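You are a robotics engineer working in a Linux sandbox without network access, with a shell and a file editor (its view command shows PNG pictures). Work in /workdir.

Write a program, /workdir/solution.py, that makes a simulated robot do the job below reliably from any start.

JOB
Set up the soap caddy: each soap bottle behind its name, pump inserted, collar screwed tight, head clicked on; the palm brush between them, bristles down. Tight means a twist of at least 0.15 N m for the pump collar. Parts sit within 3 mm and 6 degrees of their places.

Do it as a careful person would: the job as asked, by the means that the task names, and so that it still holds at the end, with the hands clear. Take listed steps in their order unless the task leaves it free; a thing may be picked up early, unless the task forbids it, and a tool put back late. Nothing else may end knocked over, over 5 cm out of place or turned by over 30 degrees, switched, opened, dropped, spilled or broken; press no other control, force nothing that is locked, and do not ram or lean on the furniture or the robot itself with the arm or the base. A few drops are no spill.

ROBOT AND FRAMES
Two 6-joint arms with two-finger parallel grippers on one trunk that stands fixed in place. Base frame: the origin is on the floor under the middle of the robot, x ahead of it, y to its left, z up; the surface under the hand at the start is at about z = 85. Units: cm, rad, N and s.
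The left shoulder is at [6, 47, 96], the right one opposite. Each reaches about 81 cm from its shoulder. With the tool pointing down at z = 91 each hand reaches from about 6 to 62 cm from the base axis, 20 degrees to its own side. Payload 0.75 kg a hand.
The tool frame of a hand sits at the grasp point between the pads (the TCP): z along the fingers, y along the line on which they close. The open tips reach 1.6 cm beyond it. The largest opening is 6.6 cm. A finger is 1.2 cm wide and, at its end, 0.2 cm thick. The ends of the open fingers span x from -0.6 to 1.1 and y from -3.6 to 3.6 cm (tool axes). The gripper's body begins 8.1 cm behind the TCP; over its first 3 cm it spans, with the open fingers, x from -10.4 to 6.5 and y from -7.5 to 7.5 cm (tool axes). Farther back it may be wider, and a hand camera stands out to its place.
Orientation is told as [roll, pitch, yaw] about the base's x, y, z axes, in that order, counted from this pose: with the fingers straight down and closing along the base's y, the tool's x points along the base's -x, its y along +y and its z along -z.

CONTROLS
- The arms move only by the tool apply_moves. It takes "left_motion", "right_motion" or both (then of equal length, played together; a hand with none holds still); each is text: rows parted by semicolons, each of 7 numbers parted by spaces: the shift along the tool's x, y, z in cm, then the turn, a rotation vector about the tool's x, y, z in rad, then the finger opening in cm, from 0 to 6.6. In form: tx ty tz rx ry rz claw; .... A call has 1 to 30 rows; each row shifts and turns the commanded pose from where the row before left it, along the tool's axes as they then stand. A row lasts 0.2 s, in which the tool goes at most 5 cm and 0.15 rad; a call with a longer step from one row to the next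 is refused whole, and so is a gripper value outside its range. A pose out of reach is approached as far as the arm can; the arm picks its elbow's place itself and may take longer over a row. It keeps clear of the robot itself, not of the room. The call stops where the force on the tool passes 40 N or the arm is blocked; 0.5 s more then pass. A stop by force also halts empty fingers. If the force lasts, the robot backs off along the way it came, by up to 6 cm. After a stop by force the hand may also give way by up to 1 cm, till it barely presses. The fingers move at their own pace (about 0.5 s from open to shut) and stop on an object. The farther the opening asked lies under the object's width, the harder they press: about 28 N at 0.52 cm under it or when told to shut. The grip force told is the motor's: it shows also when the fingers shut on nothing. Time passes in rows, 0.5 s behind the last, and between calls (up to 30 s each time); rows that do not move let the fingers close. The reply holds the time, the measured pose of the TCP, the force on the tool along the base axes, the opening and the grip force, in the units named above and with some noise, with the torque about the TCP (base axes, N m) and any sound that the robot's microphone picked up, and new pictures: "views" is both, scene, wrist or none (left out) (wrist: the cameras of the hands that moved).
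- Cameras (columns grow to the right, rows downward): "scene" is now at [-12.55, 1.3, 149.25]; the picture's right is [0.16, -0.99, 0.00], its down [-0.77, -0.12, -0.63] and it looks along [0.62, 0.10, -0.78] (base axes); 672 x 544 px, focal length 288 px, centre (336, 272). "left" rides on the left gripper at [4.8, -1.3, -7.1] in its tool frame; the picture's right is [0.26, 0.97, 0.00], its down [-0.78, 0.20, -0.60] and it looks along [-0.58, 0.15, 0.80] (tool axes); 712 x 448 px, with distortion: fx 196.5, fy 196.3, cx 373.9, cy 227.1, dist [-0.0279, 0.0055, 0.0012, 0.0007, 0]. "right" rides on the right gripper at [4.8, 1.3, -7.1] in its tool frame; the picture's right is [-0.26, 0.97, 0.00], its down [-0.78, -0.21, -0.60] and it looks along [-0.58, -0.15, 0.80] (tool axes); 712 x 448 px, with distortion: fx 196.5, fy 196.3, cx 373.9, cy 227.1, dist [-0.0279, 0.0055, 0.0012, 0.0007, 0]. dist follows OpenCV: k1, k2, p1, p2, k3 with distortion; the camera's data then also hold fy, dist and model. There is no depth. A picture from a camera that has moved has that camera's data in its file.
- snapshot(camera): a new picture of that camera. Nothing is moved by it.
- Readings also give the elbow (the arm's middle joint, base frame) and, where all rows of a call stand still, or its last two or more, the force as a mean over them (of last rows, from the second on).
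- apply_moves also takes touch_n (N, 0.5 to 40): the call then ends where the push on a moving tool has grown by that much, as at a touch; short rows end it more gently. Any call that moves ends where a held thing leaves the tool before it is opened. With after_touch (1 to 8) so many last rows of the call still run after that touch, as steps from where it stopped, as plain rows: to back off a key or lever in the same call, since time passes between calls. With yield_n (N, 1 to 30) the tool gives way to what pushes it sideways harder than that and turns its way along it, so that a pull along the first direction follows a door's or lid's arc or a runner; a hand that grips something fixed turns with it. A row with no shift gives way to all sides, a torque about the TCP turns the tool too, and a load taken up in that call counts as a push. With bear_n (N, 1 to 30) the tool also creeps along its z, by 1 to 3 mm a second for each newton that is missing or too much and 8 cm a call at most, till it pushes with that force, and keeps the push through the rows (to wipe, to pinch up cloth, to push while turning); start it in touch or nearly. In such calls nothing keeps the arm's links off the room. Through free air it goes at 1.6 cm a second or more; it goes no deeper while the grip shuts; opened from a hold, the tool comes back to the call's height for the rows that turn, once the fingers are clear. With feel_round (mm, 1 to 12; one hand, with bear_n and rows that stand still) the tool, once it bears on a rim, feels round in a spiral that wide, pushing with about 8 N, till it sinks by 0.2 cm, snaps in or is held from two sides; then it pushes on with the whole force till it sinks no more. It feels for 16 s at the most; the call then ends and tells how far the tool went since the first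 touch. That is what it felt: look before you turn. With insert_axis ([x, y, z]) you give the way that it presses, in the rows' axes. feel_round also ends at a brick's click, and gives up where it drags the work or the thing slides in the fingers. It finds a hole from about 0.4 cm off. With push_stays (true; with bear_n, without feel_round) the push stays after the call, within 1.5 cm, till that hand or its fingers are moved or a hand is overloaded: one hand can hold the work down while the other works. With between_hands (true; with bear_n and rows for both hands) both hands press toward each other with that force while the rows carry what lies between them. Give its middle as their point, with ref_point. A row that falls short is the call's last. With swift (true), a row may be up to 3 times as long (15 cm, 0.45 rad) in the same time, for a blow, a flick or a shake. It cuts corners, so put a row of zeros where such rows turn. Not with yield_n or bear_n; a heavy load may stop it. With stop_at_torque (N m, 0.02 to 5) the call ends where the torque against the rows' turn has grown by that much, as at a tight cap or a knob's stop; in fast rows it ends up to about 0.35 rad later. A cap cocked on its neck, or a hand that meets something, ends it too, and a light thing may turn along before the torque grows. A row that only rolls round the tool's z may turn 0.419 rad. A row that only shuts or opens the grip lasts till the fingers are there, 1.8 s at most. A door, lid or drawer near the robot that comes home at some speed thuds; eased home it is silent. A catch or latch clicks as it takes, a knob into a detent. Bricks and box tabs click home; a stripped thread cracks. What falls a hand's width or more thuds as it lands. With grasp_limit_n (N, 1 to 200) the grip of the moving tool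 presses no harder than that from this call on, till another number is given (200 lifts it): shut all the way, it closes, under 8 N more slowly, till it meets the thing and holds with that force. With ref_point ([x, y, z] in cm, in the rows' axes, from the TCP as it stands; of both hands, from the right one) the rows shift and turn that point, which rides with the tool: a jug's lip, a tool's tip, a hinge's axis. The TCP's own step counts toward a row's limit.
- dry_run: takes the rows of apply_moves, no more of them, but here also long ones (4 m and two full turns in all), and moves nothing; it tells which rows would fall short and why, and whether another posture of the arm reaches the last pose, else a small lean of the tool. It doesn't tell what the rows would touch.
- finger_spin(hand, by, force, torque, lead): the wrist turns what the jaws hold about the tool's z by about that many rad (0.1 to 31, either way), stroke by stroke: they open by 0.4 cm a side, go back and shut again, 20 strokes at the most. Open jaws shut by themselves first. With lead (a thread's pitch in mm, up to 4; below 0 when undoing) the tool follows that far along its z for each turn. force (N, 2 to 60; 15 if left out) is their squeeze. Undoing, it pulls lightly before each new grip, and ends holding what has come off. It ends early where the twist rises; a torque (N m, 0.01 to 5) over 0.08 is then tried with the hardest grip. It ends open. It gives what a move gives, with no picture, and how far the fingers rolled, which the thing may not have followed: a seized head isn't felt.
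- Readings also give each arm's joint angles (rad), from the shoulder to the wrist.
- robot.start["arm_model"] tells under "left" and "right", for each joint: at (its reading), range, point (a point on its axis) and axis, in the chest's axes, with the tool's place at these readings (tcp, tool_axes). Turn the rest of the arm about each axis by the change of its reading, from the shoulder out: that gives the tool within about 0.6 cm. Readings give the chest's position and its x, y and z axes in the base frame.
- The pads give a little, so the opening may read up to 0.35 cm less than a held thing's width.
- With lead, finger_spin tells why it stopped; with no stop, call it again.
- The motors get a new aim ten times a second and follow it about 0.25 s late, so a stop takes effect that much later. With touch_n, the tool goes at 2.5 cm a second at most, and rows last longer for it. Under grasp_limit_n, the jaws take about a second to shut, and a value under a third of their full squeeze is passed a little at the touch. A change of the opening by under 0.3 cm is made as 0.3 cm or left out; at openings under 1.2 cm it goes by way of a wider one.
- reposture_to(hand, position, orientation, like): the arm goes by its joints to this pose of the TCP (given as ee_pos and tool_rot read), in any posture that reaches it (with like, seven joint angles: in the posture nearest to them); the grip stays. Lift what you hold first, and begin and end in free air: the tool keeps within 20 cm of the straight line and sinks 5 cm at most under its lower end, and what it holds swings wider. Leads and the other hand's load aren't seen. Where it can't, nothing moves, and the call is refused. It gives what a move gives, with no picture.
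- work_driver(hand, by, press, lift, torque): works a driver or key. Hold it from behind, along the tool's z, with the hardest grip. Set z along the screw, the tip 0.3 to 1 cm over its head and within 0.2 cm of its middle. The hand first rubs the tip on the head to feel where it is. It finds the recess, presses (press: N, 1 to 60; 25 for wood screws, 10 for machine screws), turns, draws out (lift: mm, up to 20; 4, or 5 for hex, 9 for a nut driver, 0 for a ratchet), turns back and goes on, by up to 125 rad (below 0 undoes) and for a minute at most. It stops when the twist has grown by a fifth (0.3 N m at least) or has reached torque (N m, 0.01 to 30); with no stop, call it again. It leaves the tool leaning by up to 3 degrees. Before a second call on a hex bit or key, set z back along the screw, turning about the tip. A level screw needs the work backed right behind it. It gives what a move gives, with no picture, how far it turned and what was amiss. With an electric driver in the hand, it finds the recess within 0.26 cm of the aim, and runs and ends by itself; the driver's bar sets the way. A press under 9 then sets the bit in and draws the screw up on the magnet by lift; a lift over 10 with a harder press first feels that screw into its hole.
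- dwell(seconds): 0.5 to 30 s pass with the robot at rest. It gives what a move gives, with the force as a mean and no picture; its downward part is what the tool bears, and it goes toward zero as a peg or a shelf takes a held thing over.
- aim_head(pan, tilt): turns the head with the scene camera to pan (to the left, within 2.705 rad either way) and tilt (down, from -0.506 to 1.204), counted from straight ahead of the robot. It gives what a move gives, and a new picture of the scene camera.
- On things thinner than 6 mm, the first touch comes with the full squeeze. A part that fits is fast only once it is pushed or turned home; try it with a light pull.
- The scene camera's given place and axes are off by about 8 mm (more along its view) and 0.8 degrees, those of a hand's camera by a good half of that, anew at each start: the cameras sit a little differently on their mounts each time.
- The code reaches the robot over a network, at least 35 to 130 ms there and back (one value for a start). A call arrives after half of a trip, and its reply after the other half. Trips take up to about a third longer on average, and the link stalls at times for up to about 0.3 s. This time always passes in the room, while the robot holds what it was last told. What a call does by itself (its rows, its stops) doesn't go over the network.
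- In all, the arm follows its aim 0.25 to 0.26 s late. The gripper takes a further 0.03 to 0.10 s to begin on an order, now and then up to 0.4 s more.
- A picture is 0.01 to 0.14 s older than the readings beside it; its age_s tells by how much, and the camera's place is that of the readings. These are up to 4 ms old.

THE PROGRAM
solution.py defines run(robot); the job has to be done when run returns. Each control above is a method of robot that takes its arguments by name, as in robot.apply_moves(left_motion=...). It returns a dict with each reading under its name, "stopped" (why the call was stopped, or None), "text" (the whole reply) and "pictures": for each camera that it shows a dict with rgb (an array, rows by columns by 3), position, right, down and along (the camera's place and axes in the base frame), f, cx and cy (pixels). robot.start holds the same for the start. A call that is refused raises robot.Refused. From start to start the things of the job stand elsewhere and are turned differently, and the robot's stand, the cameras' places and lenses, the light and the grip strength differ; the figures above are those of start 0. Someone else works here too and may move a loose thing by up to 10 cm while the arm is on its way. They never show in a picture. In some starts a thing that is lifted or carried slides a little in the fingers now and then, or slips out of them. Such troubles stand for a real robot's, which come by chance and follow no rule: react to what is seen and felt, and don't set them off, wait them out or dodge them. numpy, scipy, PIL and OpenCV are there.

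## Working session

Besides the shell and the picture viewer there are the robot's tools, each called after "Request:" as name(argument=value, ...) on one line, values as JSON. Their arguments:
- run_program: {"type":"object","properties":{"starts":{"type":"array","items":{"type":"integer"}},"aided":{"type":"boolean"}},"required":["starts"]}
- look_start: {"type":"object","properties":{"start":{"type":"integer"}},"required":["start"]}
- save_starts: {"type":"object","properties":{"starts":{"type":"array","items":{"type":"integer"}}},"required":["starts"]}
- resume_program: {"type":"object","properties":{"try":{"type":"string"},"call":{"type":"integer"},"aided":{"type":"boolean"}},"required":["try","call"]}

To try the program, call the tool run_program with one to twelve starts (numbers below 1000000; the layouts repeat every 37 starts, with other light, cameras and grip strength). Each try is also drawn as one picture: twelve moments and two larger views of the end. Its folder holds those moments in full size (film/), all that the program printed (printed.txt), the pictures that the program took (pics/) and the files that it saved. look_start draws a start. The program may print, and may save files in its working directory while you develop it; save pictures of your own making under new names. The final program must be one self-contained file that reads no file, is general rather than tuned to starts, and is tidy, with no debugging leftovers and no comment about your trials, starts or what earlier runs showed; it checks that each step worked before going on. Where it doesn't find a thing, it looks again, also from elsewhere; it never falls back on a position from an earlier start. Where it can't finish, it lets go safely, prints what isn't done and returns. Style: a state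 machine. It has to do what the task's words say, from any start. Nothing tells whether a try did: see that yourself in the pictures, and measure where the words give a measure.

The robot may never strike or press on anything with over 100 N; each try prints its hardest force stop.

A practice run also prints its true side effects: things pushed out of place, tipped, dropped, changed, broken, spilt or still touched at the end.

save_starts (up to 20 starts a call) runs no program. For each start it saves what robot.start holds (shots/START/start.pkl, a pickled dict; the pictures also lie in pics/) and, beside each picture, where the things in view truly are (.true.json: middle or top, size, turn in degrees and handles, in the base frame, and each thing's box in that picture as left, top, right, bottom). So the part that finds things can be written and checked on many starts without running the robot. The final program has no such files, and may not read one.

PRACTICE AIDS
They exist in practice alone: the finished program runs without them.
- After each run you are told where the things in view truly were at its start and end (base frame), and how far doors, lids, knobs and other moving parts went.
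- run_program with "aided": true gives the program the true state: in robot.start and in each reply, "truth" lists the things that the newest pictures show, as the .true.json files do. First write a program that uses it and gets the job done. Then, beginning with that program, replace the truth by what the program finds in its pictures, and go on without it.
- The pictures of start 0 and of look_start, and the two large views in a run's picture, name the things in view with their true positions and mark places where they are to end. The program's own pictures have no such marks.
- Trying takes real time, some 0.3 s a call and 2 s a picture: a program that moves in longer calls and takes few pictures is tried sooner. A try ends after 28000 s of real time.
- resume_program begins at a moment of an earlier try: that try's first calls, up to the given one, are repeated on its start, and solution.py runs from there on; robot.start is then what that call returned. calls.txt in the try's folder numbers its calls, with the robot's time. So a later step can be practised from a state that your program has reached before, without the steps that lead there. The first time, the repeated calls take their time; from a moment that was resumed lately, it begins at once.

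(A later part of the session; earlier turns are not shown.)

```bash
cd /workdir && free -m; cat /sys/fs/cgroup/memory.max /sys/fs/cgroup/memory.peak /sys/fs/cgroup/memory.events 2>/dev/null; dmesg 2>/dev/null | tail -5; ulimit -a | egrep 'mem|cpu'; cat src/a_geometry.py
```

```text
               total        used        free      shared  buff/cache   available
Mem:            3984         373        3107          13         765        3610
Swap:              0           0           0
max locked memory           (kbytes, -l) 8192
max memory size             (kbytes, -m) unlimited
cpu time                   (seconds, -t) unlimited
virtual memory              (kbytes, -v) unlimited
"""Sets up the soap caddy with two arms.

The program first finds the caddy with the head's camera, and calibrates both arms and their cameras on its edges.
It keeps a model of the things on the counter, which it fits to close views before each grasp and each placing.
Each bottle goes behind its name and gets its pump insert and its collar, which one hand screws tight while the
other holds the bottle. Then the heads are clicked on, and the brush is set between the bottles.
A part that has been moved, has slid or has fallen is sought, stood up again if need be, and taken anew.

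Lengths are in cm and angles in rad, in the base frame unless said otherwise. The state machine is the class Job.
"""

from collections import Counter
from contextlib import suppress
from copy import copy, deepcopy
from enum import Enum, auto
from functools import cache, partial
from itertools import product
from operator import itemgetter
from typing import NamedTuple

import cv2
import numpy as np
from scipy.spatial import cKDTree
from scipy.spatial.transform import Rotation

UP = np.array([0.0, 0.0, 1.0])
TOOL_DOWN = np.diag([-1.0, 1.0, -1.0])
COUNTER = 85.0
NOTHING = np.zeros((0, 3))
first_item = itemgetter(0)


# ---------------------------------------------------------------- geometry

def turn(vector):
    """Rotation matrix of a rotation vector."""
    return cv2.Rodrigues(np.array(vector, float))[0]


def turn_vector(matrix):
    return Rotation.from_matrix(matrix).as_rotvec()


def angle_between(first, second):
    """The angle of the turn that takes one set of axes to another."""
    return norm(turn_vector(first @ second.T))


def about(axis, angles):
    """Rotation matrices about one of the frame's axes."""
    matrices, a, b = np.zeros(np.shape(angles) + (3, 3)), (axis + 1) % 3, (axis + 2) % 3
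    matrices[..., axis, axis] = 1
    matrices[..., a, a] = matrices[..., b, b] = np.cos(angles)
    matrices[..., b, a], matrices[..., a, b] = np.sin(angles), -np.sin(angles)
    return matrices


def about_y(angles):
    return about(1, angles)


def about_z(angles):
    return about(2, angles)


def inverse(rotations):
    return np.swapaxes(rotations, -1, -2)


def leaning(heading, lean, roll=0.0):
    """Tool axes with the fingers leaning from straight down toward a heading."""
    return about_z(heading) @ about_y(-lean) @ TOOL_DOWN @ about_z(roll)


def unit(vector):
    return vector / (np.linalg.norm(vector, axis=-1, keepdims=True) + 1e-12)


def norm(vector):
    return float(np.linalg.norm(vector))


def ramp(value, zero, one):
    return np.clip((value - zero) / (one - zero), 0, 1)


def cross(a, b):
    a, b = np.asarray(a), np.asarray(b)
    return a[..., [1, 2, 0]] * b[..., [2, 0, 1]] - a[..., [2, 0, 1]] * b[..., [1, 2, 0]]


def across(sights):
    """For each line of sight, the projection on to the plane across it."""
    return np.eye(3) - unit(sights)[:, :, None] * unit(sights)[:, None]


def sample(image, pixels):
    """Bilinear image values at an array of pixel positions."""
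    flat = pixels.reshape(-1, 2).astype(np.float32)
    count = len(flat)
    grid = np.resize(flat, (count // 1024 + 1, 1024, 2))
    values = cv2.remap(image, grid[..., 0], grid[..., 1], cv2.INTER_LINEAR,
                       borderMode=cv2.BORDER_REPLICATE)
    return values.reshape((-1,) + image.shape[2:])[:count].reshape(pixels.shape[:-1] + image.shape[2:])


def slope_of(image, blur):
    """The gradient of a blurred image, scaled so that it gives the height of a step."""
    soft = cv2.GaussianBlur(image, (0, 0), blur)
    return np.dstack([cv2.Sobel(soft, -1, 1, 0), cv2.Sobel(soft, -1, 0, 1)]) * np.float32(0.31 * np.hypot(blur, 0.9))


def doubled(x, y):
    """A direction with its angle doubled, so that it equals its opposite."""
    return np.stack([x * x - y * y, 2 * x * y], -1)


class View:
    """One picture with its lens and the best known pose of its camera.

    Its brightness is evened out by how bright white is in it and in the camera's earlier pictures."""

    def __init__(self, picture, whites=()):
        self.rgb = picture["rgb"]
        self.white = np.percentile(self.rgb[::3, ::3, 1], 97)
        self.gain = np.float32(min(220 / np.median([*whites, self.white]), 1.6))
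        self.position = np.array(picture["position"], float)
        axes = np.array([picture["right"], picture["down"], picture["along"]], float).T
        self.axes = Rotation.from_matrix(axes).as_matrix()
        self.focal = np.array([picture["f"], picture.get("fy", picture["f"])], float)
        self.centre = np.array([picture["cx"], picture["cy"]], float) - 0.5
        self.distortion = np.array(picture.get("dist", np.zeros(5)), float)
        self.colour = cv2.GaussianBlur(self.rgb * self.gain, (0, 0), 0.7)
        self.free = np.zeros(self.rgb.shape[:2], np.float32)
        self.free[4:-4, 4:-4] = 1.0
        self.arm = self.joints = None
        self.channels = {}

    def tint(self, colour):
        """The picture mixed into the one channel in which a colour stands out."""
        return self.kept(colour.mix, lambda: self.colour @ np.float32(colour.mix))

    def likeness(self, colour):
        """How much each pixel looks like a colour, from 0 to 1."""
        def work_out():
            red, green, blue = np.moveaxis(np.log(self.colour + 4), -1, 0)
            like = ramp(self.colour.max(-1), *colour.bright)
            for ratio, (least, most) in ((red - green, colour.red), (blue - green, colour.blue)):
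                like *= ramp(np.maximum(least - ratio, ratio - most), 0.1, 0.0)
            return like
        return self.kept(colour, work_out)

    def grain(self, blur):
        """The doubled direction across the edge at each pixel; short where there is no clear edge."""
        def work_out():
            x, y = np.split(slope_of(self.colour, 0.7), 2, -1)
            strength = (x * x + y * y).mean(-1, keepdims=True)
            return cv2.GaussianBlur(doubled(x, y).mean(-2) / (strength + 225), (0, 0), blur)
        return self.kept(blur, work_out)

    def kept(self, key, work_out):
        if key not in self.channels:
            self.channels[key] = work_out()
        return self.channels[key]

    def local(self, points):
        return (np.asarray(points, float) - self.position) @ self.axes

    def pixels(self, local):
        depth = np.maximum(local[..., 2], 0.3)
        x, y = np.clip(local[..., 0] / depth, -3, 3), np.clip(local[..., 1] / depth, -3, 3)
        k1, k2, p1, p2, k3 = self.distortion
        r2 = x * x + y * y
        gain = 1 + r2 * (k1 + r2 * (k2 + r2 * k3))
        u = x * gain + 2 * p1 * x * y + p2 * (r2 + 2 * x * x)
        v = y * gain + p1 * (r2 + 2 * y * y) + 2 * p2 * x * y
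        return np.stack([u, v], -1) * self.focal + self.centre

    def project(self, points):
        return self.pixels(self.local(points))

    def sees(self, points):
        return (sample(self.free, self.project(points)) > 0.99) & (self.local(points)[..., 2] > 1)

    def cover(self, points, margin):
        """Mask of the pixels that the points' hull covers, with a margin in pixels."""
        local, mask = self.local(points), np.zeros(self.free.shape, np.uint8)
        if (local[:, 2] > 0.3).any():
            hull = cv2.convexHull(np.int32(self.pixels(local[local[:, 2] > 0.3]).round()))
            cv2.polylines(cv2.fillConvexPoly(mask, hull, 1), [hull], True, 1, 2 * margin + 1)
        return mask > 0

    def outline(self, points, tangents, outward):
        """Pixels of points on an outline, and its outward normals in the picture."""
        pixels = self.project(points)
        along = self.project(points + 0.02 * tangents) - pixels
        normals = unit(np.c_[along[:, 1], -along[:, 0]])
        side = ((self.project(points + 0.02 * outward) - pixels) * normals).sum(1)
        return pixels, normals * np.where(side < 0, -1.0, 1.0)[:, None]
```

```bash
cd /workdir && cat dev/build.sh; ls dev | tr '\n' ' '; ls runs/054_start1050
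```

```text
#!/bin/bash
# build.sh [python lines appended]   |  build.sh final
cd /workdir; cat src/*.py dev/devlib.py dev/harness.py > dev/all.py
if [ "$1" = final ]; then cat src/*.py > solution.py; else (cat dev/all.py; for a in "$@"; do echo "$a"; done) > solution.py; fi
python3 -m py_compile solution.py
a1.py a2.py a3.py a4.py a5.py a6.py a7.py a8.py all.py all_v2b.py b1.py b2.py build.sh c1.py c10.py c11.py c12.py c13.py c14.py c2.py c3.py c4.pkl c4.py c5.py c6.py c7.py c8.py c9.py cam.py devlib.py drops.py e1.py e10.py e11.py e2.py e3.py e4.py e5.py e6.py e7.py e8.py e9.py ed.py ends.py ends039.png ends048.png ends050.png ends_048.py ends_050.py far.py far039.png final_v1.py final_v2.py final_v3.py g.png g2.png grid.py harness.py hit.py holds inject.py kin.py lay.py lib0.py lint.py m1.png mont.py off.py oldall.py patch1.py patch2.py patch3.py pp.png pp.py pr.py reach.py res.sh resume.txt seq.png seq.py seq1002.png seq1003.png src_v1 src_v2 src_v3 t1.py t10.py t11.py t12.py t13.py t14.py t15.py t16.py t17.py t18.py t19.py t2.py t20.py t21.py t22.py t23.py t3.py t4.py t5.py t6.py t7.py t8.py t9.py tab.py tilt.py tips.pkl u1.py u10.py u11.py u12.py u13.py u14.py u15.py u16.py u2.py u3.py u4.py u5.py u6.py u7.py u8.py u9.py v1.py v2.py v3.py v4.py v4.txt vis.py w1.py w2.py w3.py w4.py w5.pkl w5.py w6.py w7.py w8.py w9.py x1.py x10.py x2.py x3.py x4.py x5.py x6.py x7.py x8.py x9.py y1.py y2.py y3.py y4.py y5.py y5a.txt y5b.txt y6.py y7.py y8.py z1.npy z1.py z2.py z3.py z3_0.pkl z3_0raw.pkl z3_1.pkl z3_1raw.pkl z4.py calls.txt
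film
film.png
job_0.FIND_CADDY.pkl
job_105.SEAT.pkl
job_126.LET_GO.pkl
job_131.SURVEY.pkl
job_135.CHOOSE.pkl
job_135.PICK.pkl
job_147.CARRY.pkl
job_151.SEAT.pkl
job_167.LET_GO.pkl
job_172.SURVEY.pkl
job_174.BRACE.pkl
job_174.CHOOSE.pkl
job_183.SCREW.pkl
job_3.CALIBRATE.pkl
job_301.SURVEY.pkl
job_305.CHOOSE.pkl
job_305.PICK.pkl
job_319.CARRY.pkl
job_325.SEAT.pkl
job_337.LET_GO.pkl
job_342.SURVEY.pkl
job_344.CHOOSE.pkl
job_344.PICK.pkl
job_356.CARRY.pkl
job_360.SEAT.pkl
job_379.LET_GO.pkl
job_384.SURVEY.pkl
job_386.CHOOSE.pkl
job_386.PICK.pkl
job_397.CARRY.pkl
job_397.SEAT.pkl
job_406.LET_GO.pkl
job_411.SURVEY.pkl
job_413.CHOOSE.pkl
job_413.PICK.pkl
job_424.CARRY.pkl
job_428.SEAT.pkl
job_43.READ_NAMES.pkl
job_43.SURVEY.pkl
job_44.CHOOSE.pkl
job_44.PICK.pkl
job_441.LET_GO.pkl
job_446.SURVEY.pkl
job_448.BRACE.pkl
job_448.CHOOSE.pkl
job_455.SCREW.pkl
job_505.SURVEY.pkl
job_507.CHOOSE.pkl
job_507.PICK.pkl
job_518.CARRY.pkl
job_522.SEAT.pkl
job_533.LET_GO.pkl
job_538.SURVEY.pkl
job_540.CHOOSE.pkl
job_540.PICK.pkl
job_55.CARRY.pkl
job_553.CARRY.pkl
job_557.SEAT.pkl
job_573.LET_GO.pkl
job_578.SURVEY.pkl
job_580.CHOOSE.pkl
job_580.PICK.pkl
job_59.SEAT.pkl
job_591.CARRY.pkl
job_595.SEAT.pkl
job_609.LET_GO.pkl
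job_614.SURVEY.pkl
job_616.CHOOSE.pkl
job_616.PICK.pkl
job_629.CARRY.pkl
job_635.SEAT.pkl
job_645.LET_GO.pkl
job_650.SURVEY.pkl
job_652.CHOOSE.pkl
job_652.FINISH.pkl
job_79.LET_GO.pkl
job_84.SURVEY.pkl
job_86.CHOOSE.pkl
job_86.PICK.pkl
job_99.CARRY.pkl
log.txt
pics
printed.txt
rec.pkl
solution.py
```

```bash
cd /workdir && cat dev/harness.py; cat dev/devlib.py | head -80; ls -la runs/054_start1050/rec.pkl; grep -l "rec.pkl" dev/*.py
```

```text
# ---- development harness
import io, os, traceback, zlib
class _P(pickle.Pickler):
    def persistent_id(s, o):
        if isinstance(o, Rec): return ('robot',)
        if isinstance(o, Shape): return ('shape', next(k for k, v in SHAPES.items() if v is o))
        if isinstance(o, type) and globals().get(o.__name__) is o and o.__module__ == View.__module__: return ('class', o.__name__)
class _U(pickle.Unpickler):
    def persistent_load(s, k):
        return s.robot if k[0] == 'robot' else SHAPES[k[1]] if k[0] == 'shape' else globals()[k[1]]
def _vget(s):
    d = {k: v for k, v in s.__dict__.items() if k not in ('colour', 'channels', 'rgb', 'free')}
    d['_png'] = cv2.imencode('.jpg', s.rgb, [1, 97])[1]; d['_free'] = cv2.imencode('.png', np.uint8(s.free))[1]; return d
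def _vset(s, d):
    s.rgb = cv2.imdecode(d.pop('_png'), 1); s.free = np.float32(cv2.imdecode(d.pop('_free'), 0)); s.__dict__.update(d)
    s.colour = cv2.GaussianBlur(s.rgb * d.get('gain', np.float32(1)), (0, 0), 0.7); s.channels = {}
View.__getstate__, View.__setstate__ = _vget, _vset
Arm.whites = None
def _aset(s, d): s.__dict__.update({'whites': [], **d})
Arm.__setstate__ = _aset
Arm.__getstate__ = lambda s: {k: v for k, v in s.__dict__.items() if k != 'reply'}
def dump(o, path):
    with open(path, 'wb') as f: _P(f).dump(o)
def undump(path, robot=None):
    u = _U(open(path, 'rb')); u.robot = robot; return u.load()
def true_foot(t):
    k = KINDS[t['name']]; c = np.array(t['centre'], float)
    if k == 'head': a = np.radians(t['yaw'] - 90); c = c - 1.2 * np.array([np.cos(a), np.sin(a), 0])
    return np.r_[c[:2], t['foot_top_z'][0]]
def versus(rep, th):
    ts = [t for t in rep.get('truth') or [] if KINDS.get(t['name']) == th.kind]
    if not ts: return ''
    t = min(ts, key=lambda t: norm(true_foot(t) - th.foot)); e = np.r_[(th.middle() - true_foot(t))[:2], th.foot[2] - true_foot(t)[2]] * 10
    if norm(e) > 130: return f'{th.kind}:?'
    yaw = ''
    if th.kind in ('caddy', 'stand', 'head'):
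        p = 360 if th.kind == 'head' else 180
        yaw = ' y%.0f' % ((np.degrees(np.arctan2(th.axes[1, 0], th.axes[0, 0])) - t['yaw'] + (90 if th.kind == 'head' else 0) + p / 2) % p - p / 2)
    return f"{th.kind}:{e[0]:.1f},{e[1]:.1f},{e[2]:.1f}{yaw}" + (f" t{t.get('tilt')}" if (t.get('tilt') or 0) > 1.5 else '')
def spy(owner, name, after):
    old = getattr(owner, name) if isinstance(owner, type) else owner[name]
    def new(*a, **k):
        r = old(*a, **k); after(r, *a, **k); return r
    setattr(owner, name, new) if isinstance(owner, type) else owner.__setitem__(name, new)
R = None
def say(*a): log(f'  [{R.n if R else 0}]', *a)
def install(robot):
    global R
    R = robot
    spy(Scene, 'locate', lambda r, s, th, views: say('locate', r, len(views), *[versus(R.seen, t) for t in s.lineage(th)]))
    spy(Scene, 'refine', lambda r, s, th, v: say('refine', versus(R.seen, th)))
    spy(Scene, 'take_stock', lambda r, s, v: say('stock', *[versus(R.seen, t) for t in s.things()]))
    spy(Job, 'check_hold', lambda r, j, a, v: say('hold', a.gap, bool(j.likeness), versus(R.seen, j.scene.held), 'tilt %.1f' % np.degrees(j.scene.held.tilt())))
    spy(Job, 'lower', lambda r, j, a, p, ax: say('lower', round(r, 2), 'xy', (a.pose()[0] - p)[:2], 'F', a.force))
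    spy(Job, 'press', lambda r, j, a, p, ax: say('press', r, 'F', a.force, 'off', a.pose()[0] - p, round(angle_between(ax, a.pose()[1]), 3)))
    spy(Arm, 'follow', lambda r, a, path, rest=0, touching=False, push=0: push and say('follow', a.name, a.pose()[0].round(2), 'yaw %.0f' % np.degrees(np.arctan2(*a.pose()[1][1::-1, 1])), a.gap, 'F', a.force, 'T', a.torque, a.partner.torque, a.heard))
    spy(Job, 'inspect', lambda r, j, a, p: say('inspect', np.round(r, 2), versus(R.seen, p)))
    spy(Arm, 'grip', lambda r, a, o: say('grip', a.name, o, a.gap))
    spy(globals(), 'name_evidence', lambda r, *a: say('names', round(r, 3)))
    if VERBOSE: spy(globals(), 'fit', lambda r, th, views, *a, **k: say('   fit', round(r[0], 2), len(views), versus(R.seen, r[1])))
VERBOSE = True
def run(robot):
    robot = Rec(robot); install(robot)
    resume = open('/workdir/dev/resume.txt').read().split() if RESUMING else None
    if resume:
        job, first = undump(resume[0], robot); robot.n = int(os.path.basename(resume[0]).split('_')[1].split('.')[0])
        for a in job.arms: a.read(robot.start)
        first = State[resume[1] if len(resume) > 1 else first]
    else:
        job, first = Job(robot), None
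    t0 = time.process_time()
    for st in State:
        name = st.name.lower()
        if hasattr(Job, name):
            def wrapped(self, old=getattr(Job, name), st=st):
                log(f'[{robot.n}] {st.name} {self.step or ""} t={robot.last.get("clock")} cpu={time.process_time() - t0:.0f}')
                if st.name not in ('PLAN',): dump((self, st.name), f'job_{robot.n}.{st.name}.pkl')
                if STOP(self, st): return State.DONE
                try: return old(self)
                except (Setback, robot.Refused) as e:
                    log('  SETBACK', e, [f'{f.name}:{f.lineno}' for f in traceback.extract_tb(e.__traceback__)][1:]); raise
            setattr(Job, name, wrapped)
    try: job.run(first) if first else job.run()
    except Exception: log(traceback.format_exc()); print(traceback.format_exc()[-700:])
    log(f'end [{robot.n}] t={robot.last.get("clock")} cpu={time.process_time() - t0:.0f}')
RESUMING = False
STOP = lambda job, st: False


import pickle, time
np.set_printoptions(precision=3, suppress=True, linewidth=170)
def log(*a): print(*a, file=open('log.txt', 'a'))
class Rec:
    def __init__(s, robot):
        s._r = robot; s.start = robot.start; s.Refused = robot.Refused; s.n = 0; s.last = s.seen = robot.start; s.f = open('rec.pkl', 'wb'); s.dump('start', {}, robot.start)
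    def dump(s, name, kw, rep):
        r = dict(rep); r['pictures'] = {c: {k: v for k, v in p.items() if k != 'rgb'} for c, p in (rep.get('pictures') or {}).items()}
        pickle.dump((s.n, name, kw, r), s.f); s.f.flush()
    def __getattr__(s, name):
        def call(**kw):
            rep = getattr(s._r, name)(**kw); s.n += 1; s.dump(name, kw, rep); s.last = rep
            if rep.get('pictures'): s.seen = rep
            return rep
        return call
def things(rep, name):
    return sorted([t for t in rep['truth'] if name in t['name']], key=lambda t: -t['centre'][1])
def save_state(arms, extra=None, name='state.pkl'):
    pickle.dump(([{k: v for k, v in a.__dict__.items() if k not in ('robot', 'reply')} for a in arms], extra), open(name, 'wb'))
def load_state(robot, path):
    st, extra = pickle.load(open(path, 'rb')); arms = []
    for d in st:
        a = Arm.__new__(Arm); a.__dict__.update(d); a.robot = robot; arms.append(a)
        if robot: a.read(robot.start)
    return arms, extra
def load_rec(run):
    import glob, os
    out = []; f = open(run + '/rec.pkl', 'rb')
    try:
        while True: out.append(pickle.load(f))
    except EOFError: pass
    files = {c: sorted(glob.glob(f'{run}/pics/*_{c}.png'), key=lambda p: int(os.path.basename(p).split('_')[0])) for c in ('left', 'right', 'scene')}
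    used = dict.fromkeys(files, 0)
    for n, name, kw, rep in out:
        for c, p in rep['pictures'].items():
            p['file'] = files[c][used[c]] if used[c] < len(files[c]) else None; used[c] += 1
    return out
def rec_reply(entry):
    n, name, kw, rep = entry; rep = dict(rep)
    rep['pictures'] = {c: dict(p, rgb=cv2.imread(p['file'])[..., ::-1].copy()) for c, p in rep['pictures'].items()}
    return rep
def tr(t): return {k: v for k, v in t.items() if k not in ('box', 'name')}
def state(a, tag=''):
    p, ax = a.pose()
    log(f'[{a.robot.n}] {tag:10s}', a.name[0], p.round(2), 'gap', a.gap, 'gf', a.reply[a.name + '_finger_force'], 'F', a.force, 'T', a.reply[a.name + '_ft_torque'], (a.reply['stopped'] or '')[:70], a.reply.get('sound', '') or '')
def truth(robot, *names):
    rep = robot.snapshot(camera='scene')
    for n in names:
        for t in things(rep, n): log('   ', t['name'], t['centre'], 'yaw', t.get('yaw'), 'tilt', t.get('tilt'), t['foot_top_z'], {k: v for k, v in t.items() if k not in ('name', 'centre', 'yaw', 'tilt', 'foot_top_z', 'size', 'box')} or '')
    return rep
def hole(caddy, k): return np.r_[caddy[:2] + 7.5 * k * np.array([np.cos(caddy[2]), np.sin(caddy[2])]), 85.4]
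def brief(robot, near, *names):
    rep = robot.snapshot(camera='scene'); out = ''
    for n in names:
        ts = things(rep, n)
        if not ts: out += f' | {n} unseen'; continue
        t = min(ts, key=lambda t: norm(np.array(t['centre'][:2]) - near[:2])); out += f" | {n} {t['centre']} y{t.get('yaw'):.0f} t{t.get('tilt')} {t['foot_top_z']}"
    log('     ', out); return rep
KINDS = {'soap caddy': 'caddy', 'pump stand': 'stand', 'dish soap bottle': 'dish bottle', 'hand soap bottle': 'hand bottle', 'pump insert': 'insert', 'pump collar': 'collar', 'pump head': 'head', 'palm brush': 'brush', 'scrubbing brush': 'scrubber'}
def true_things(ts):
    out = []
    for t in ts:
        if t['name'] in KINDS:
            k = KINDS[t['name']]; yaw = np.radians(t['yaw'] - (90 if k == 'head' else 0)); ax = about_z(yaw)
            out.append(Thing(k, np.r_[t['centre'][:2], t['foot_top_z'][0]] - (1.2 * ax[:, 0] if k == 'head' else 0), ax))
    return out
def closeup(v, thing, others=(), size=300, span=None, gam=.7, centre=None):
    """upright virtual view of a thing with its outline"""
    c = thing.on_axis(thing.shape.height / 2) if centre is None else centre; span = span or max(thing.shape.height / 2, thing.shape.radius) * 1.25
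    z = unit(c - v.position); x = unit(cross(z, UP)); y = cross(z, x); U, V = np.meshgrid(np.linspace(-span, span, size), np.linspace(-span, span, size))
    px = v.project(c + U[..., None] * x + V[..., None] * y).astype(np.float32)
    im = (255 * (cv2.remap(v.rgb, px[..., 0], px[..., 1], cv2.INTER_CUBIC) / 255.) ** gam).astype(np.uint8)[..., ::-1].copy()
    p = thing.outline(v, others)[0]; p = p[v.sees(p)]; d = p - v.position; d = d * (norm(c - v.position) / (d @ z))[:, None]
    for a, b in zip(d @ x, d @ y): cv2.circle(im, (int(((a + span) / 2 / span * (size - 1)) * 16), int(((b + span) / 2 / span * (size - 1)) * 16)), 12, (0, 0, 255), -1, cv2.LINE_AA, 4)
    return im
def sheet(ims, cols, name='/workdir/dev/g.png'):
    ims = list(ims) + [0 * ims[0]] * (-len(ims) % cols)
    cv2.imwrite(name, np.vstack([np.hstack(ims[k:k + cols]) for k in range(0, len(ims), cols)]))
-rw-r--r-- 1 agent agent 2996931 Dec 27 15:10 runs/054_start1050/rec.pkl
dev/all.py
dev/all_v2b.py
dev/c2.py
dev/c3.py
dev/c4.py
dev/c7.py
dev/c8.py
dev/devlib.py
dev/oldall.py
```

```bash
cd /workdir && cat src/g_job.py
```

```text
# ---------------------------------------------------------------- the job

BOTTLES = ("dish bottle", "hand bottle")
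CADDY_FLOOR = 0.8
# How high the foot of a seated part lies over the foot of the insert or bottle that takes it.
SEAT_HEIGHT = {"insert": 3.1, "collar": 7.9, "head": 10.8}
# How nearly a part has to be over its seat, and how far above its place it may stop and still be in it.
SEATING, LOOSE_FIT = {"collar": (0.07, 1.3), "head": (0.07, 1.15)}, (0.13, 0.8)
THREAD_TRAVEL, THREAD_TURN = 0.6, 4 * np.pi
CLICK_TRAVEL = 0.6
CLICK_PUSHES = (10, 15, 20, 25, 30)
GIVE = 0.9
TWIST_WANTED = 0.28
MOST_SETBACKS, MOST_MISSES = 8, 4
STANDING, LYING, STEEP = (0.0, 0.2), (1.57, 1.8), 0.8
WITHIN_REACH = np.array([39.0, 0.0])
SEARCH_SPOTS = list(product((38, 58), (0, 20, -20, 40)))
HOPEFUL, CONVINCING = 0.3, 0.4


class State(Enum):
    FIND_CADDY = auto()  # turn the head till the caddy shows
    CALIBRATE = auto()   # find the errors of the arms and cameras from views of the caddy
    READ_NAMES = auto()  # tell which bottle belongs at which end, and list the steps
    SURVEY = auto()      # bring the model of the counter up to date
    CHOOSE = auto()      # choose the next step
    SEEK = auto()        # look for a part that is missing
    PLAN = auto()        # choose a part, a hand, a hold and a place
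    PICK = auto()        # take the part up
    CARRY = auto()       # bring it near its place, and look at that closely
    GAUGE = auto()       # measure how a part that had fallen hangs in the fingers
    SEAT = auto()        # lower the part into its place; a head is pressed on
    LET_GO = auto()      # open the fingers, and see that the part sits
    BRACE = auto()       # hold a bottle with one hand, and bring the other to its collar
    SCREW = auto()       # turn the collar till it is tight
    CLICK = auto()       # press on a head that has not clicked yet
    RECOVER = auto()     # free the hands after a setback
    FINISH = auto()      # clear the hands, and tell what is not done
    DONE = auto()


class Step(NamedTuple):
    """One step of the job: what is done, to which kind of part, and for which bottle."""
    action: str
    kind: str
    bottle: str = ""

    def __str__(self):
        owner = "" if self.bottle in ("", self.kind) else f" of the {self.bottle}"
        return f"{self.action} the {self.kind}{owner}"


def collar_on(bottle, share=1.0):
    """A collar that is screwed on to a bottle by a share of its thread."""
    return Thing("collar", bottle.foot + (SEAT_HEIGHT["insert"] + SEAT_HEIGHT["collar"] - share * THREAD_TRAVEL) * UP)


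class Job:
    """The state machine. Each state has a method of its name, which returns the next state."""

    def __init__(self, robot):
        self.robot, self.scene = robot, Scene()
        self.arms = left, right = Arm(robot, "left"), Arm(robot, "right")
        left.partner, right.partner = right, left
        # A fit or a plan that has nothing to work on raises a ValueError.
        self.troubles = Setback, robot.Refused, ValueError
        self.head_camera, self.overview, self.name_views = None, None, []
        self.holes, self.steps, self.step, self.setbacks = {}, [], None, Counter()
        # The part in transfer, its place, the way to either, its hold, and its likeness while that hold is known.
        self.part = self.place = self.way = self.hold = self.likeness = self.twist = None

    def run(self, state=State.FIND_CADDY):
        while state is not State.DONE:
            try:
                state = getattr(self, state.name.lower())()
            except self.troubles as setback:
                print(f"Setback in {state.name}: {setback}")
                self.setbacks[self.step] += 1
                state = State.FINISH if self.setbacks[self.step] > MOST_SETBACKS + 4 else State.RECOVER

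    # Knowledge

    def base_of(self, step):
        """The thing that takes the step's part, if it is ready for it."""
        if step.kind not in SEAT_HEIGHT:
            return self.scene.one("caddy")
        bottle = self.scene.one(step.bottle)
        return bottle and bottle.part(step.bottle if step.kind == "insert" else "insert")

    def seated(self, step):
        """The part that sits in the step's seat, if there is one."""
        base, point, _ = self.seat_of(step)
        return base and base.part_at(point)

    def is_done(self, step):
        part = self.seated(step)
        return bool(part) and part.kind == step.kind and (step.action == "seat" or part.fast)

    def seat_of(self, step):
        if step.kind in SEAT_HEIGHT:
            return Place(self.base_of(step), SEAT_HEIGHT[step.kind] * UP)
        return Place(self.base_of(step), np.array([self.holes[step.kind], 0, CADDY_FLOOR]))

    def goal(self):
        """The part, upright where it is to be put."""
        return Thing(self.part.kind, self.place.foot())

    def free_seats(self, kinds):
        """The empty places that take parts of these kinds."""
        seats = [self.seat_of(step) for step in self.steps if step.action == "seat" and step.kind in kinds]
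        if "insert" in kinds:
            seats += [Place(self.scene.one("stand"), hole) for hole in STAND_HOLES]
        return [seat for seat in seats if seat.base in self.scene.things() and not seat.base.part_at(seat.point)]

    def final_hold(self):
        """The hold as seen from the part's place. If it is not known, the fingers go down to just over the counter."""
        if not self.likeness:
            return Hold(self.hold.grip, 2.8 * UP, leaning(0, 0.5))
        return self.hold.laid(self.place.attitude, self.part.shape)

    def entry_depth(self):
        if not self.likeness:
            return self.part.shape.height
        return DEPTH[self.part.kind] if self.place.base else 0.0

    def rise_of(self, part):
        seated = part not in self.scene.loose or (part.kind == "insert" and part.tilt() < STEEP)
        return DEPTH[part.kind] + 1.5 if seated else 3.0

    # Motion

    def load_of(self, arm):
        """Points on what the hand carries, in its own axes."""
        if not self.scene.held or arm is not self.way.arm:
            return NOTHING
        point, axes = self.hold.tool_on(self.scene.held)
        return (np.vstack([thing.surface() for thing in self.scene.held.family()]) - point) @ axes

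    def go(self, arm, posture):
        obstacles, load = self.scene.things(), self.load_of(arm)
        if self.scene.held and not len(load):
            obstacles.append(self.scene.held)
        with suppress(Shortfall):
            return arm.travel(plan_route(arm, posture, obstacles, load))
        arm.travel(plan_route(arm, posture, obstacles, load))

    def park(self, arm):
        """Take an empty hand out of the way."""
        point = np.array([33.0, 42.0 * arm.side, 116.0])
        if norm(arm.pose()[0] - point) > 3 and not len(self.load_of(arm)):
            self.go(arm, arm.postures(point, leaning(arm.heading_to(point), 0.3)))

    def back_away(self, arm, away, distance=6.0):
        point, axes = arm.pose()
        arm.follow(arm.line(point + distance * away, axes, step=1.5))

    def lower(self, arm, point, axes):
        """Lower the tool in short steps till something holds it up. Returns how far above the point that is."""
        arm.anchor()
        level = arm.pose()[0][2]
        while level > point[2] - GIVE and arm.pose()[0][2] - level < GIVE:
            level = max(level - 0.7, point[2] - GIVE - 0.01)
            arm.follow(arm.line(np.r_[point[:2], level], axes, arm.goal, 0.35), rest=1, touching=True)
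        return arm.pose()[0][2] - point[2]

    def press(self, arm, point, axes):
        """Bear down over a point harder and harder till a snap is heard. End over it, so the bottle is left upright."""
        arm.relax()
        for push in CLICK_PUSHES:
            if "snap" not in arm.heard:
                aim = np.r_[point[:2], arm.pose(arm.goal)[0][2] - 0.15]
                arm.follow(arm.line(aim, axes, arm.goal).repeat(2, 0), rest=2, touching=True, push=push)
        arm.relax()
        arm.settle(np.r_[point[:2], arm.pose()[0][2]], axes, 0.25, 1.0, 3)
        return "snap" in arm.heard

    # Seeing

    def head_view(self):
        view = View(self.robot.snapshot(camera="scene")["pictures"]["scene"])
        view.position, view.axes = self.head_camera or (view.position, view.axes)
        for arm in self.arms:
            cloud, needs = arm_cloud(arm, arm.joints, arm.gap, self.load_of(arm))
            view.free[view.cover(cloud[needs < 1], 3) | view.cover(cloud[needs > 1], 20)] = 0
        return view

    def look(self, arm):
        """A hand's view; what the hand holds is checked in it and then struck from it."""
        view = arm.look()
        if len(self.load_of(arm)):
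            self.check_hold(arm, view)
            view.free = uncovered(view, self.scene.held.family())
        return view

    def check_hold(self, arm, view):
        """Make sure that the part is still in the hand, and find its new pose if it has slid."""
        part, (point, axes) = self.scene.held, arm.pose()
        if arm.gap < SHUT:
            raise Setback(f"the {part.kind} is no longer in the hand")
        part.place(*self.hold.thing_at(point, axes))
        if self.likeness and (abs(arm.gap - self.hold.grip.width) > 0.7 or not self.refit_hold(part, view, axes)):
            self.likeness = None
            raise Setback(f"the {part.kind} has slid far in the fingers")

    def refit_hold(self, part, view, axes):
        """Fit the held part by its likeness, or else by its plain shape. Returns False if it is not as it should be."""
        grip, telling = self.hold.grip, len(self.likeness.trace[0]) >= 20
        self.likeness.place(part.foot, part.axes)
        share, pose = fit_held(self.likeness, view, axes, grip.height) if telling else (0.0, part)
        if share < 0.6:
            plain_share, plain_pose = fit_held(part.moved(), view, axes, grip.height)
            if plain_share > 0.8:
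                self.note_hold(part, plain_pose, grip)
                self.likeness = traced(part, view)
                return True
        if share > 0.45:
            self.note_hold(part, pose, grip)
        return share > 0.45 or not telling

    def note_hold(self, part, pose, grip):
        """Note the pose in which the hand holds a part."""
        point, axes = self.way.arm.pose()
        part.place(pose.foot, pose.axes)
        self.hold = Hold(grip, part.local(point), part.axes.T @ axes)

    def watch(self, arm, thing, point, axes):
        """Fix a thing's place from two postures near a pose. Returns the views, or None if it is not there."""
        skin, views = thing.shape.skin, []
        marks = thing.at(skin[(skin[:, 2] > thing.shape.height - 3.4) | thing.fallen])
        tilts = (0.0, 0.3) if self.scene.held and self.part.kind in BOTTLES else (0.0, 0.33, 0.66)
        for posture in plan_views_near(arm, point, axes, tilts, marks, self.scene.things(), self.load_of(arm)):
            self.go(arm, posture)
            views.append(self.look(arm))
            before = thing.middle()
            found = self.scene.locate(thing, views)
            if found and norm(thing.middle() - before) > 2.5:
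                return views[-1:]
        return views if found else None

    # States: getting ready

    def find_caddy(self):
        for arm in self.arms:
            arm.opening = OPEN
            self.park(arm)
        for spot in ((45, 8), (50, 25), (50, -10)):
            offset = np.r_[spot, COUNTER] - self.robot.start["pictures"]["scene"]["position"]
            pan, tilt = np.arctan2(offset[1], offset[0]), np.arcsin(-unit(offset)[2])
            reply = self.robot.aim_head(pan=float(pan), tilt=float(tilt))
            self.scene, self.head_camera = Scene(), None
            self.scene.take_stock(View(reply["pictures"]["scene"]))
            if self.scene.one("caddy"):
                return State.CALIBRATE
        raise Setback("the caddy is not in sight")

    def calibrate(self):
        caddy = self.scene.one("caddy")
        marks, views = caddy.at(box_points(*caddy.shape.boxes[0], 4.0)), []
        for arm in self.arms:
            postures, _ = lookouts(arm, marks, self.scene.things(), COUNTER + 19, self.setbacks[None])
            for posture in telling_postures(arm, postures, marks, 9):
                self.go(arm, posture)
                views.append(arm.look())
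            self.park(arm)
        self.name_views = Calibration(self.arms, caddy, views).solve()
        if min(sum(view.arm is arm for view in self.name_views) for arm in self.arms) < 8:
            for arm in self.arms:
                arm.errors = np.zeros(15)
            raise Setback("the views of the caddy do not agree")
        view = self.head_view()
        if lock_on_caddy(view, caddy) < 0.5:
            raise Setback("the caddy is not where the hands saw it")
        self.head_camera = view.position, view.axes
        self.scene.loose = [caddy]
        self.scene.take_stock(view)
        return State.READ_NAMES

    def read_names(self):
        caddy = self.scene.one("caddy")
        votes = [name_evidence(view, caddy, self.scene.others(caddy)) for view in self.name_views]
        far_side = np.sign(caddy.axes[0, 1]) * 3.5
        for arm, end in product(self.arms, (HOLE_SPACING, -HOLE_SPACING)):
            if abs(np.sum(votes)) < NAMES_READ:
                marks = caddy.at([[end + x, far_side, 1.5] for x in np.linspace(-2.5, 2.5, 9)])
                posture = lookout_behind(arm, marks, np.sign(far_side) * caddy.axes[:, 1], self.scene.things())
                if posture is not None:
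                    self.park(arm.partner)
                    self.go(arm, posture)
                    view = arm.look()
                    self.scene.locate(caddy, [view])
                    votes.append(name_evidence(view, caddy, self.scene.others(caddy)))
        if abs(np.sum(votes)) < NAMES_READ:
            raise Setback("the names on the caddy cannot be read")
        dish_end = np.sign(np.sum(votes)) * HOLE_SPACING
        self.holes = {"dish bottle": dish_end, "hand bottle": -dish_end, "brush": 0.0}
        bottles = sorted(BOTTLES, key=lambda kind: -caddy.at([self.holes[kind], 0, 0])[1])
        for bottle in bottles:
            self.steps += [Step("seat", bottle, bottle), Step("seat", "insert", bottle),
                           Step("seat", "collar", bottle), Step("tighten", "collar", bottle)]
        self.steps += [Step(action, "head", bottle) for bottle in bottles for action in ("seat", "click")]
        self.steps.append(Step("seat", "brush"))
        return State.SURVEY

    def survey(self):
        for arm in self.arms:
            self.park(arm)
        self.overview = self.head_view()
        self.scene.take_stock(self.overview)
        return State.CARRY if self.scene.held else State.CHOOSE

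    # States: deciding

    def open_steps(self):
        """The steps that can be taken, in order. A bottle that was taken out for its collar waits for that."""
< truncated lines 317-453 >
... ring in rings]), []
        for arm in sorted(self.arms, key=lambda arm: norm(arm.shoulder - spot)):
            postures, _ = lookouts(arm, marks, self.scene.things(), spot[2] + height, self.setbacks[self.step])
            if len(postures) and len(views) < 3:
                self.park(arm.partner)
                for posture in spread_out(arm, postures, spot, 4):
                    with suppress(Setback):
                        self.go(arm, posture)
                        views.append(arm.look())
        return self.scene.identify(part, views, spot, extent, seats) if len(views) > 1 else (0.0, part)

    # States: moving a part

    def pick(self):
        if not self.grasp(self.part):
            return State.CHOOSE
        self.take_up(self.way.arm, self.part)
        return State.CARRY

    def grasp(self, part):
        """Close the fingers on a part. Returns False if it has moved so far that a new plan is needed."""
        arm, way, grip = self.way.arm, self.way, self.way.hold.grip
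        planned_point, planned_axes = way.tool_on(part)
        self.park(arm.partner)
        arm.opening = grip.opening
        views = self.watch(arm, part, *way.tool_on(part, 5.0))
        for back in (BACK_OFF, 3.0):
            if not views:
                self.lose_sight_of(part)
            point, axes = way.tool_on(part)
            if norm(point - planned_point) > 2.5 or angle_between(axes, planned_axes) > 0.35:
                return False
            if back == BACK_OFF:
                self.go(arm, arm.postures(*way.tool_on(part, back)))
            else:
                arm.follow(arm.line(*way.tool_on(part, back), step=1.5))
                views = views if self.scene.locate(part, views + [arm.look()]) else None
        if not views:
            self.lose_sight_of(part)
        if norm(way.tool_on(part)[0] - point) > 1.0:
            self.back_away(arm, way.away)
            return False
        point, axes = way.tool_on(part)
        arm.follow(arm.line(point, axes), rest=1)
        arm.settle(point, axes, 0.18, 0.2, 3)
        arm.grip(0)
        if abs(arm.gap - grip.width) > 0.6 or arm.gap < SHUT:
            raise Setback(f"the fingers did not close on the {part.kind}")
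        return True

    def lose_sight_of(self, part):
        if self.scene.lineage(part)[0].kind != "caddy":
            self.scene.lose(part)
        raise Setback(f"the {part.kind} is not where it was seen")

    def take_up(self, arm, part):
        """Note how the fingers hold the part, and lift it clear."""
        view, rise, grip = arm.look(), self.rise_of(part), self.way.hold.grip
        point, axes = arm.pose()
        centred = part.moved(axes[:, 1] * ((point - part.on_axis(grip.height)) @ axes[:, 1] + grip.pad[1]))
        spread = (0.1, 0.1, 0.1, 0.06, 0.01, 0.06) if part.fallen else (0.04, 0.06, 0.04, 0.01, 0.01, 0.05)
        _, pose = fit(centred, [view], self.scene.others(part), spread, axes, grip.height, narrowing(9))
        self.note_hold(part, pose, grip)
        self.scene.remove(part)
        self.scene.held, self.likeness = part, traced(part, view, self.scene.things())
        arm.follow(arm.line(point + rise * (part.axes[:, 2] if part.fallen and part.tilt() < STEEP else UP), axes))

    def way_to_place(self, headroom):
        rise = self.entry_depth() + headroom
        return plan_approach(self.way.arm, self.goal(), self.final_hold(), self.scene.things(), rise, False)

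    def carry(self):
        arm, part, depth = self.way.arm, self.part, self.entry_depth()
        way = self.way_to_place(1.5)
        if np.isinf(way.cost) or not self.likeness or (self.place.base and self.place.base.unseen >= MOST_MISSES):
            return self.put_down()
        self.way = way
        if self.place.base:
            point, axes = way.tool_on(self.goal())
            if not self.watch(arm, self.place.base, point + (depth + 2.0) * UP, axes):
                raise Setback(f"the seat of the {part.kind} is not where it was seen")
            if norm(way.tool_on(self.goal())[0] - point) > 2.0:
                return State.CARRY
        return State.GAUGE if self.place.base and part.fallen else State.SEAT

    def gauge(self):
        """Measure with the other hand's camera how a part that was taken up lying hangs in the fingers."""
        arm, other, part, pivot = self.way.arm, self.way.arm.partner, self.part, self.hold.grip.height
        views, (point, axes), others = [arm.look()], arm.pose(), self.scene.things()
        part.place(*self.hold.thing_at(point, axes))
        postures, shares = lookouts(other, part.surface()[::8], others + [part], point[2] - 6, self.setbacks[self.step])
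        if len(postures):
            sights = unit(other.camera_pose(postures)[0] - part.middle())
            self.go(other, postures[np.argmax(shares * np.abs(sights @ axes[:, 1]))])
            views.append(other.look())
            self.park(other)
            starts = [part.moved(rotation=turn(swing * axes[:, 1]), pivot=pivot) for swing in np.arange(-5, 6) / 10]
            poses = [fit(start, views, others, SWUNG, axes, pivot, narrowing(9))[1] for start in starts]
            score, pose = max(((support(pose, views[1:], others), pose) for pose in poses), key=first_item)
            if score > HOPEFUL:
                self.note_hold(part, pose, self.hold.grip)
                self.likeness = traced(part, views[0])
        part.fallen = False
        return State.CARRY

    def put_down(self):
        """Choose a free spot for the part in the hand, if possible one on which it has room to topple."""
        arm, part = self.way.arm, self.part
        spots = [spot for size in (part.shape.height / 2 + 1.0, part.shape.radius)
                 for spot in self.scene.free_spots(self.overview, size + 2.0, WITHIN_REACH + [6, 12 * arm.side])[:14]]
        for most, tip, spot in product((5, 14), STANDING * (part.kind != "insert") + LYING, spots):
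            self.place = Place(None, spot, self.hold.tipped(tip))
            way = self.way_to_place(2.0)
            if way.cost < most + 9 * (tip == 0):
                self.way = way
                return State.SEAT
        raise Setback(f"there is no place for the {part.kind}")

    def seat(self):
        arm, part, base, depth = self.way.arm, self.part, self.place.base, self.entry_depth()
        precision, slack = SEATING.get(part.kind, LOOSE_FIT) if base else (0.2, 1.5 + depth)
        nudges = np.r_[0, 0, [1.7] * 4, 3.0, 3.0][:, None] * precision * circle(0, 1, 2.4 * np.arange(8))
        point, axes = self.way.tool_on(self.goal())
        self.go(arm, arm.postures(point + (depth + 2.0) * UP, axes))
        for nudge in nudges:
            view = self.look(arm)
            if base:
                self.scene.refine(base, view)
            point, axes = self.way._replace(hold=self.final_hold()).tool_on(self.goal())
            point = point + nudge
            over = point + (min(depth, 2.8 if part.kind == "collar" else depth) + 0.6) * UP
            arm.follow(arm.line(point + (depth + 0.8) * UP, axes), rest=1)
            arm.follow(arm.line(over, axes), rest=1)
            arm.settle(over, axes, precision, 0.35, 6)
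            arm.heard = ""
            if self.lower(arm, point, axes) < slack:
                part.fast = bool(base) and part.kind == "head" and self.press(arm, point, axes)
                return State.LET_GO
            arm.relax()
            arm.follow(arm.line(point + (depth + 1.5) * UP, axes))
        if not base:
            raise Setback(f"the {part.kind} cannot be put down")
        self.setbacks[self.step] += 1
        return self.put_down()

    def let_go(self):
        arm, part, (base, point, attitude) = self.way.arm, self.part, self.place
        arm.relax()
        part.place(*self.hold.thing_at(*arm.pose()))
        arm.grip(self.hold.grip.opening)
        if not base and (part.fallen or attitude[2, 2] < 1 or not self.likeness):
            self.setbacks[self.step] += 1
            self.scene.lose(part)
            self.back_away(arm, self.way.away, BACK_OFF)
            return State.SURVEY
        self.scene.held, part.set_aside = None, part.kind != self.step.kind
        if base:
            base.take(part, point)
        else:
            part.straighten(point)
            self.scene.loose.append(part)
        score, rise = self.inspect(arm, part)
        if base and not part.fast and (score < 0.22 or rise > 1.3):
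            self.scene.lose(part)
            raise Setback(f"the {part.kind} does not sit in its place")
        return State.SURVEY

    def inspect(self, arm, part):
        """Draw the hand back from a part. Returns how well the part shows, and how far it stands above its place."""
        self.back_away(arm, self.way.away, 3.0)
        view, others = arm.look(), self.scene.others(part)
        fits = [fit(part.moved(rise * UP), [view], others, JUST_SEATED) for rise in (0, 0.6, 1.5)]
        _, pose = max(fits, key=lambda result: result[0] - 0.1 * abs(result[1].foot[2] - part.foot[2]))
        self.back_away(arm, self.way.away, BACK_OFF - 3.0)
        return support(pose, [view], others), pose.foot[2] - part.foot[2]

    # States: making parts fast

    def brace(self):
        if np.isinf(self.twist.cost):
            raise Setback("the hands cannot both reach the bottle")
        bottle, way = self.scene.one(self.step.bottle), self.twist.brace
        arm, turner = way.arm, self.twist.turner
        planned = bottle.middle()
        arm.opening, turner.arm.opening = OPEN, COLLAR_GRIP.opening
        self.go(arm, arm.postures(*way.tool_on(Thing(bottle.kind, bottle.foot), 7.0)))
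        if not self.scene.locate(bottle, [arm.look()]):
            raise Setback("the bottle is not where it was seen")
        if norm(bottle.middle() - planned) > 2.0:
            return State.SURVEY
        point, axes = way.tool_on(Thing(bottle.kind, bottle.foot))
        arm.follow(arm.line(point, axes), rest=1)
        arm.settle(point, axes, 0.15, 0.3, 3)
        arm.grip(0)
        if abs(arm.gap - BOTTLE_GRIP.width) > 0.6:
            raise Setback("the fingers did not close on the bottle")
        arm.follow(arm.joints[None], rest=1, push=6.0)
        self.go(turner.arm, turner.arm.postures(*turner.tool_on(collar_on(bottle), 5.0)))
        view = turner.arm.look()
        for thing in (bottle, bottle.part("insert")):
            self.scene.refine(thing, view)
        return State.SCREW

    def take_collar(self, way, collar):
        """Close the fingers on a collar, higher up if they catch the bottle, and lower if they miss."""
        for _ in range(3):
            way.arm.settle(*way.tool_on(collar), 0.2, 0.2, 3)
            way.arm.grip(0)
            excess = way.arm.gap - COLLAR_GRIP.width
            if abs(excess) < 0.4:
                return
            way.arm.grip(COLLAR_GRIP.opening)
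            collar.place(collar.foot + 0.3 * np.sign(excess) * UP, collar.axes)
        raise Setback("the fingers did not close on the collar")

    def screw(self):
        _, brace, turner, last_spin = self.twist
        arm, bottle, collar = turner.arm, self.scene.one(self.step.bottle), self.seated(self.step)
        home = collar_on(bottle, 0.5)
        spins, pitch = np.linspace(turner.spin, last_spin, int((turner.spin - last_spin) / 0.07) + 2, retstep=True)
        arm.follow(arm.line(*turner.tool_on(home)), rest=1)
        most = max(collar.turned, THREAD_TURN) + 1.5 * np.pi
        while not collar.fast and collar.turned < most:
            self.take_collar(turner, home)
            stroke, done = arm.solve(*turner.hold.spun(spins).tool_on(home), arm.joints), 1
            arm.anchor()
            while done < len(stroke) and not collar.fast:
                rows = stroke[done:done + max(3, int((collar.turned - 0.93 * THREAD_TURN) / pitch))]
                arm.follow(rows, rest=2, touching=True, push=4.0)
                done, collar.turned = done + len(rows), collar.turned - len(rows) * pitch
                collar.fast = (arm.torque[2] - brace.arm.torque[2]) / 2 > TWIST_WANTED
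            arm.relax()
            arm.grip(COLLAR_GRIP.opening)
            if not collar.fast:
                arm.follow(stroke[-2::-1][len(stroke) % 2::2], rest=1)
        self.back_away(arm, -arm.pose()[1][:, 2])
        self.park(arm)
        brace.arm.relax()
        brace.arm.grip(OPEN)
        self.back_away(brace.arm, brace.away, 7.0)
        if not collar.fast:
            raise Setback("the collar does not get tight")
        bottle.part("insert").take(collar, (SEAT_HEIGHT["collar"] - THREAD_TRAVEL) * UP)
        return State.SURVEY

    def click(self):
        """Take hold of a head that sits on its stem without having clicked, and press it home."""
        head, grip, (insert, seat, _) = self.seated(self.step), GRIPS["head"][0], self.seat_of(self.step)
        insert.take(head, seat + CLICK_TRAVEL * UP)
        self.way = min((plan_approach(arm, head, grip.hold(lean), self.scene.things(head), 1.0, True)
                        for arm, lean in product(self.arms, LEANS[:5])), key=lambda way: way.cost)
        if np.isinf(self.way.cost):
            raise Setback("no hand can reach the head")
        if not self.grasp(head):
            return State.CHOOSE
        arm = self.way.arm
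        arm.heard = ""
        head.fast = self.press(arm, *arm.pose())
        arm.relax()
        arm.grip(grip.opening)
        insert.take(head, seat)
        score, rise = self.inspect(arm, head)
        head.fast = head.fast or (score > CONVINCING and rise < CLICK_TRAVEL / 2)
        if not head.fast:
            raise Setback("the head does not click on")
        return State.SURVEY

    # States: ending

    def free_hand(self, arm):
        if arm.opening == 0 and not len(self.load_of(arm)):
            arm.relax()
            arm.grip(min(OPEN, arm.gap + 2.5))
            self.back_away(arm, -arm.pose()[1][:, 2], 5.0)

    def recover(self):
        """Free the hands, but keep hold of a part that is being carried."""
        if self.scene.held and self.way.arm.gap < SHUT:
            self.part.place(*self.hold.thing_at(*self.way.arm.pose()))
            self.scene.lose(self.part)
        for arm in self.arms:
            self.free_hand(arm)
        return State.SURVEY if self.steps else State.FIND_CADDY

    def finish(self):
        """Set down what is still held, clear the hands, and tell what is left undone."""
        with suppress(*self.troubles):
            if self.scene.held:
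                self.put_down()
                self.seat()
                self.let_go()
        for arm in self.arms:
            with suppress(*self.troubles):
                self.free_hand(arm)
                self.park(arm)
        for step in self.steps or ["set up the caddy"]:
            if not self.steps or not self.is_done(step):
                print(f"Not done: {step}")
        return State.DONE


def run(robot):
    Job(robot).run()
```

```bash
cd /workdir && sed -i 's/^run = sys.argv/RUN = sys.argv/; s/load_rec(run)/load_rec(RUN)/' dev/mem.py && python3 dev/mem.py runs/054_start1050 200 2>&1 | tail -40
```

```text
base (101, 101)
3 FIND_CADDY (131, 236) 8.9 s
43 CALIBRATE (291, 540) 17.3 s
43 READ_NAMES (291, 291) 0.1 s
44 SURVEY (291, 291) 0.6 s
44 CHOOSE (291, 291) 0.0 s
44 PLAN (291, 291) 0.1 s
55 PICK (294, 294) 1.0 s
59 CARRY (294, 294) 0.4 s
79 SEAT (294, 294) 0.3 s
84 LET_GO (299, 299) 0.3 s
86 SURVEY (299, 299) 0.6 s
86 CHOOSE (299, 299) 0.0 s
86 PLAN (299, 299) 0.5 s
99 PICK (299, 299) 2.3 s
105 CARRY (299, 299) 0.6 s
126 SEAT (299, 299) 0.1 s
131 LET_GO (299, 299) 0.4 s
135 SURVEY (299, 299) 0.6 s
135 CHOOSE (299, 299) 0.4 s
135 PLAN (299, 299) 0.8 s
147 PICK (299, 299) 0.4 s
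151 CARRY (299, 299) 1.4 s
167 SEAT (299, 299) 0.1 s
172 LET_GO (299, 299) 0.2 s
174 SURVEY (299, 299) 0.6 s
174 CHOOSE (299, 299) 0.4 s
183 BRACE (299, 299) 0.4 s
diverged 200
200 SCREW (299, 299) 0.0 s
```

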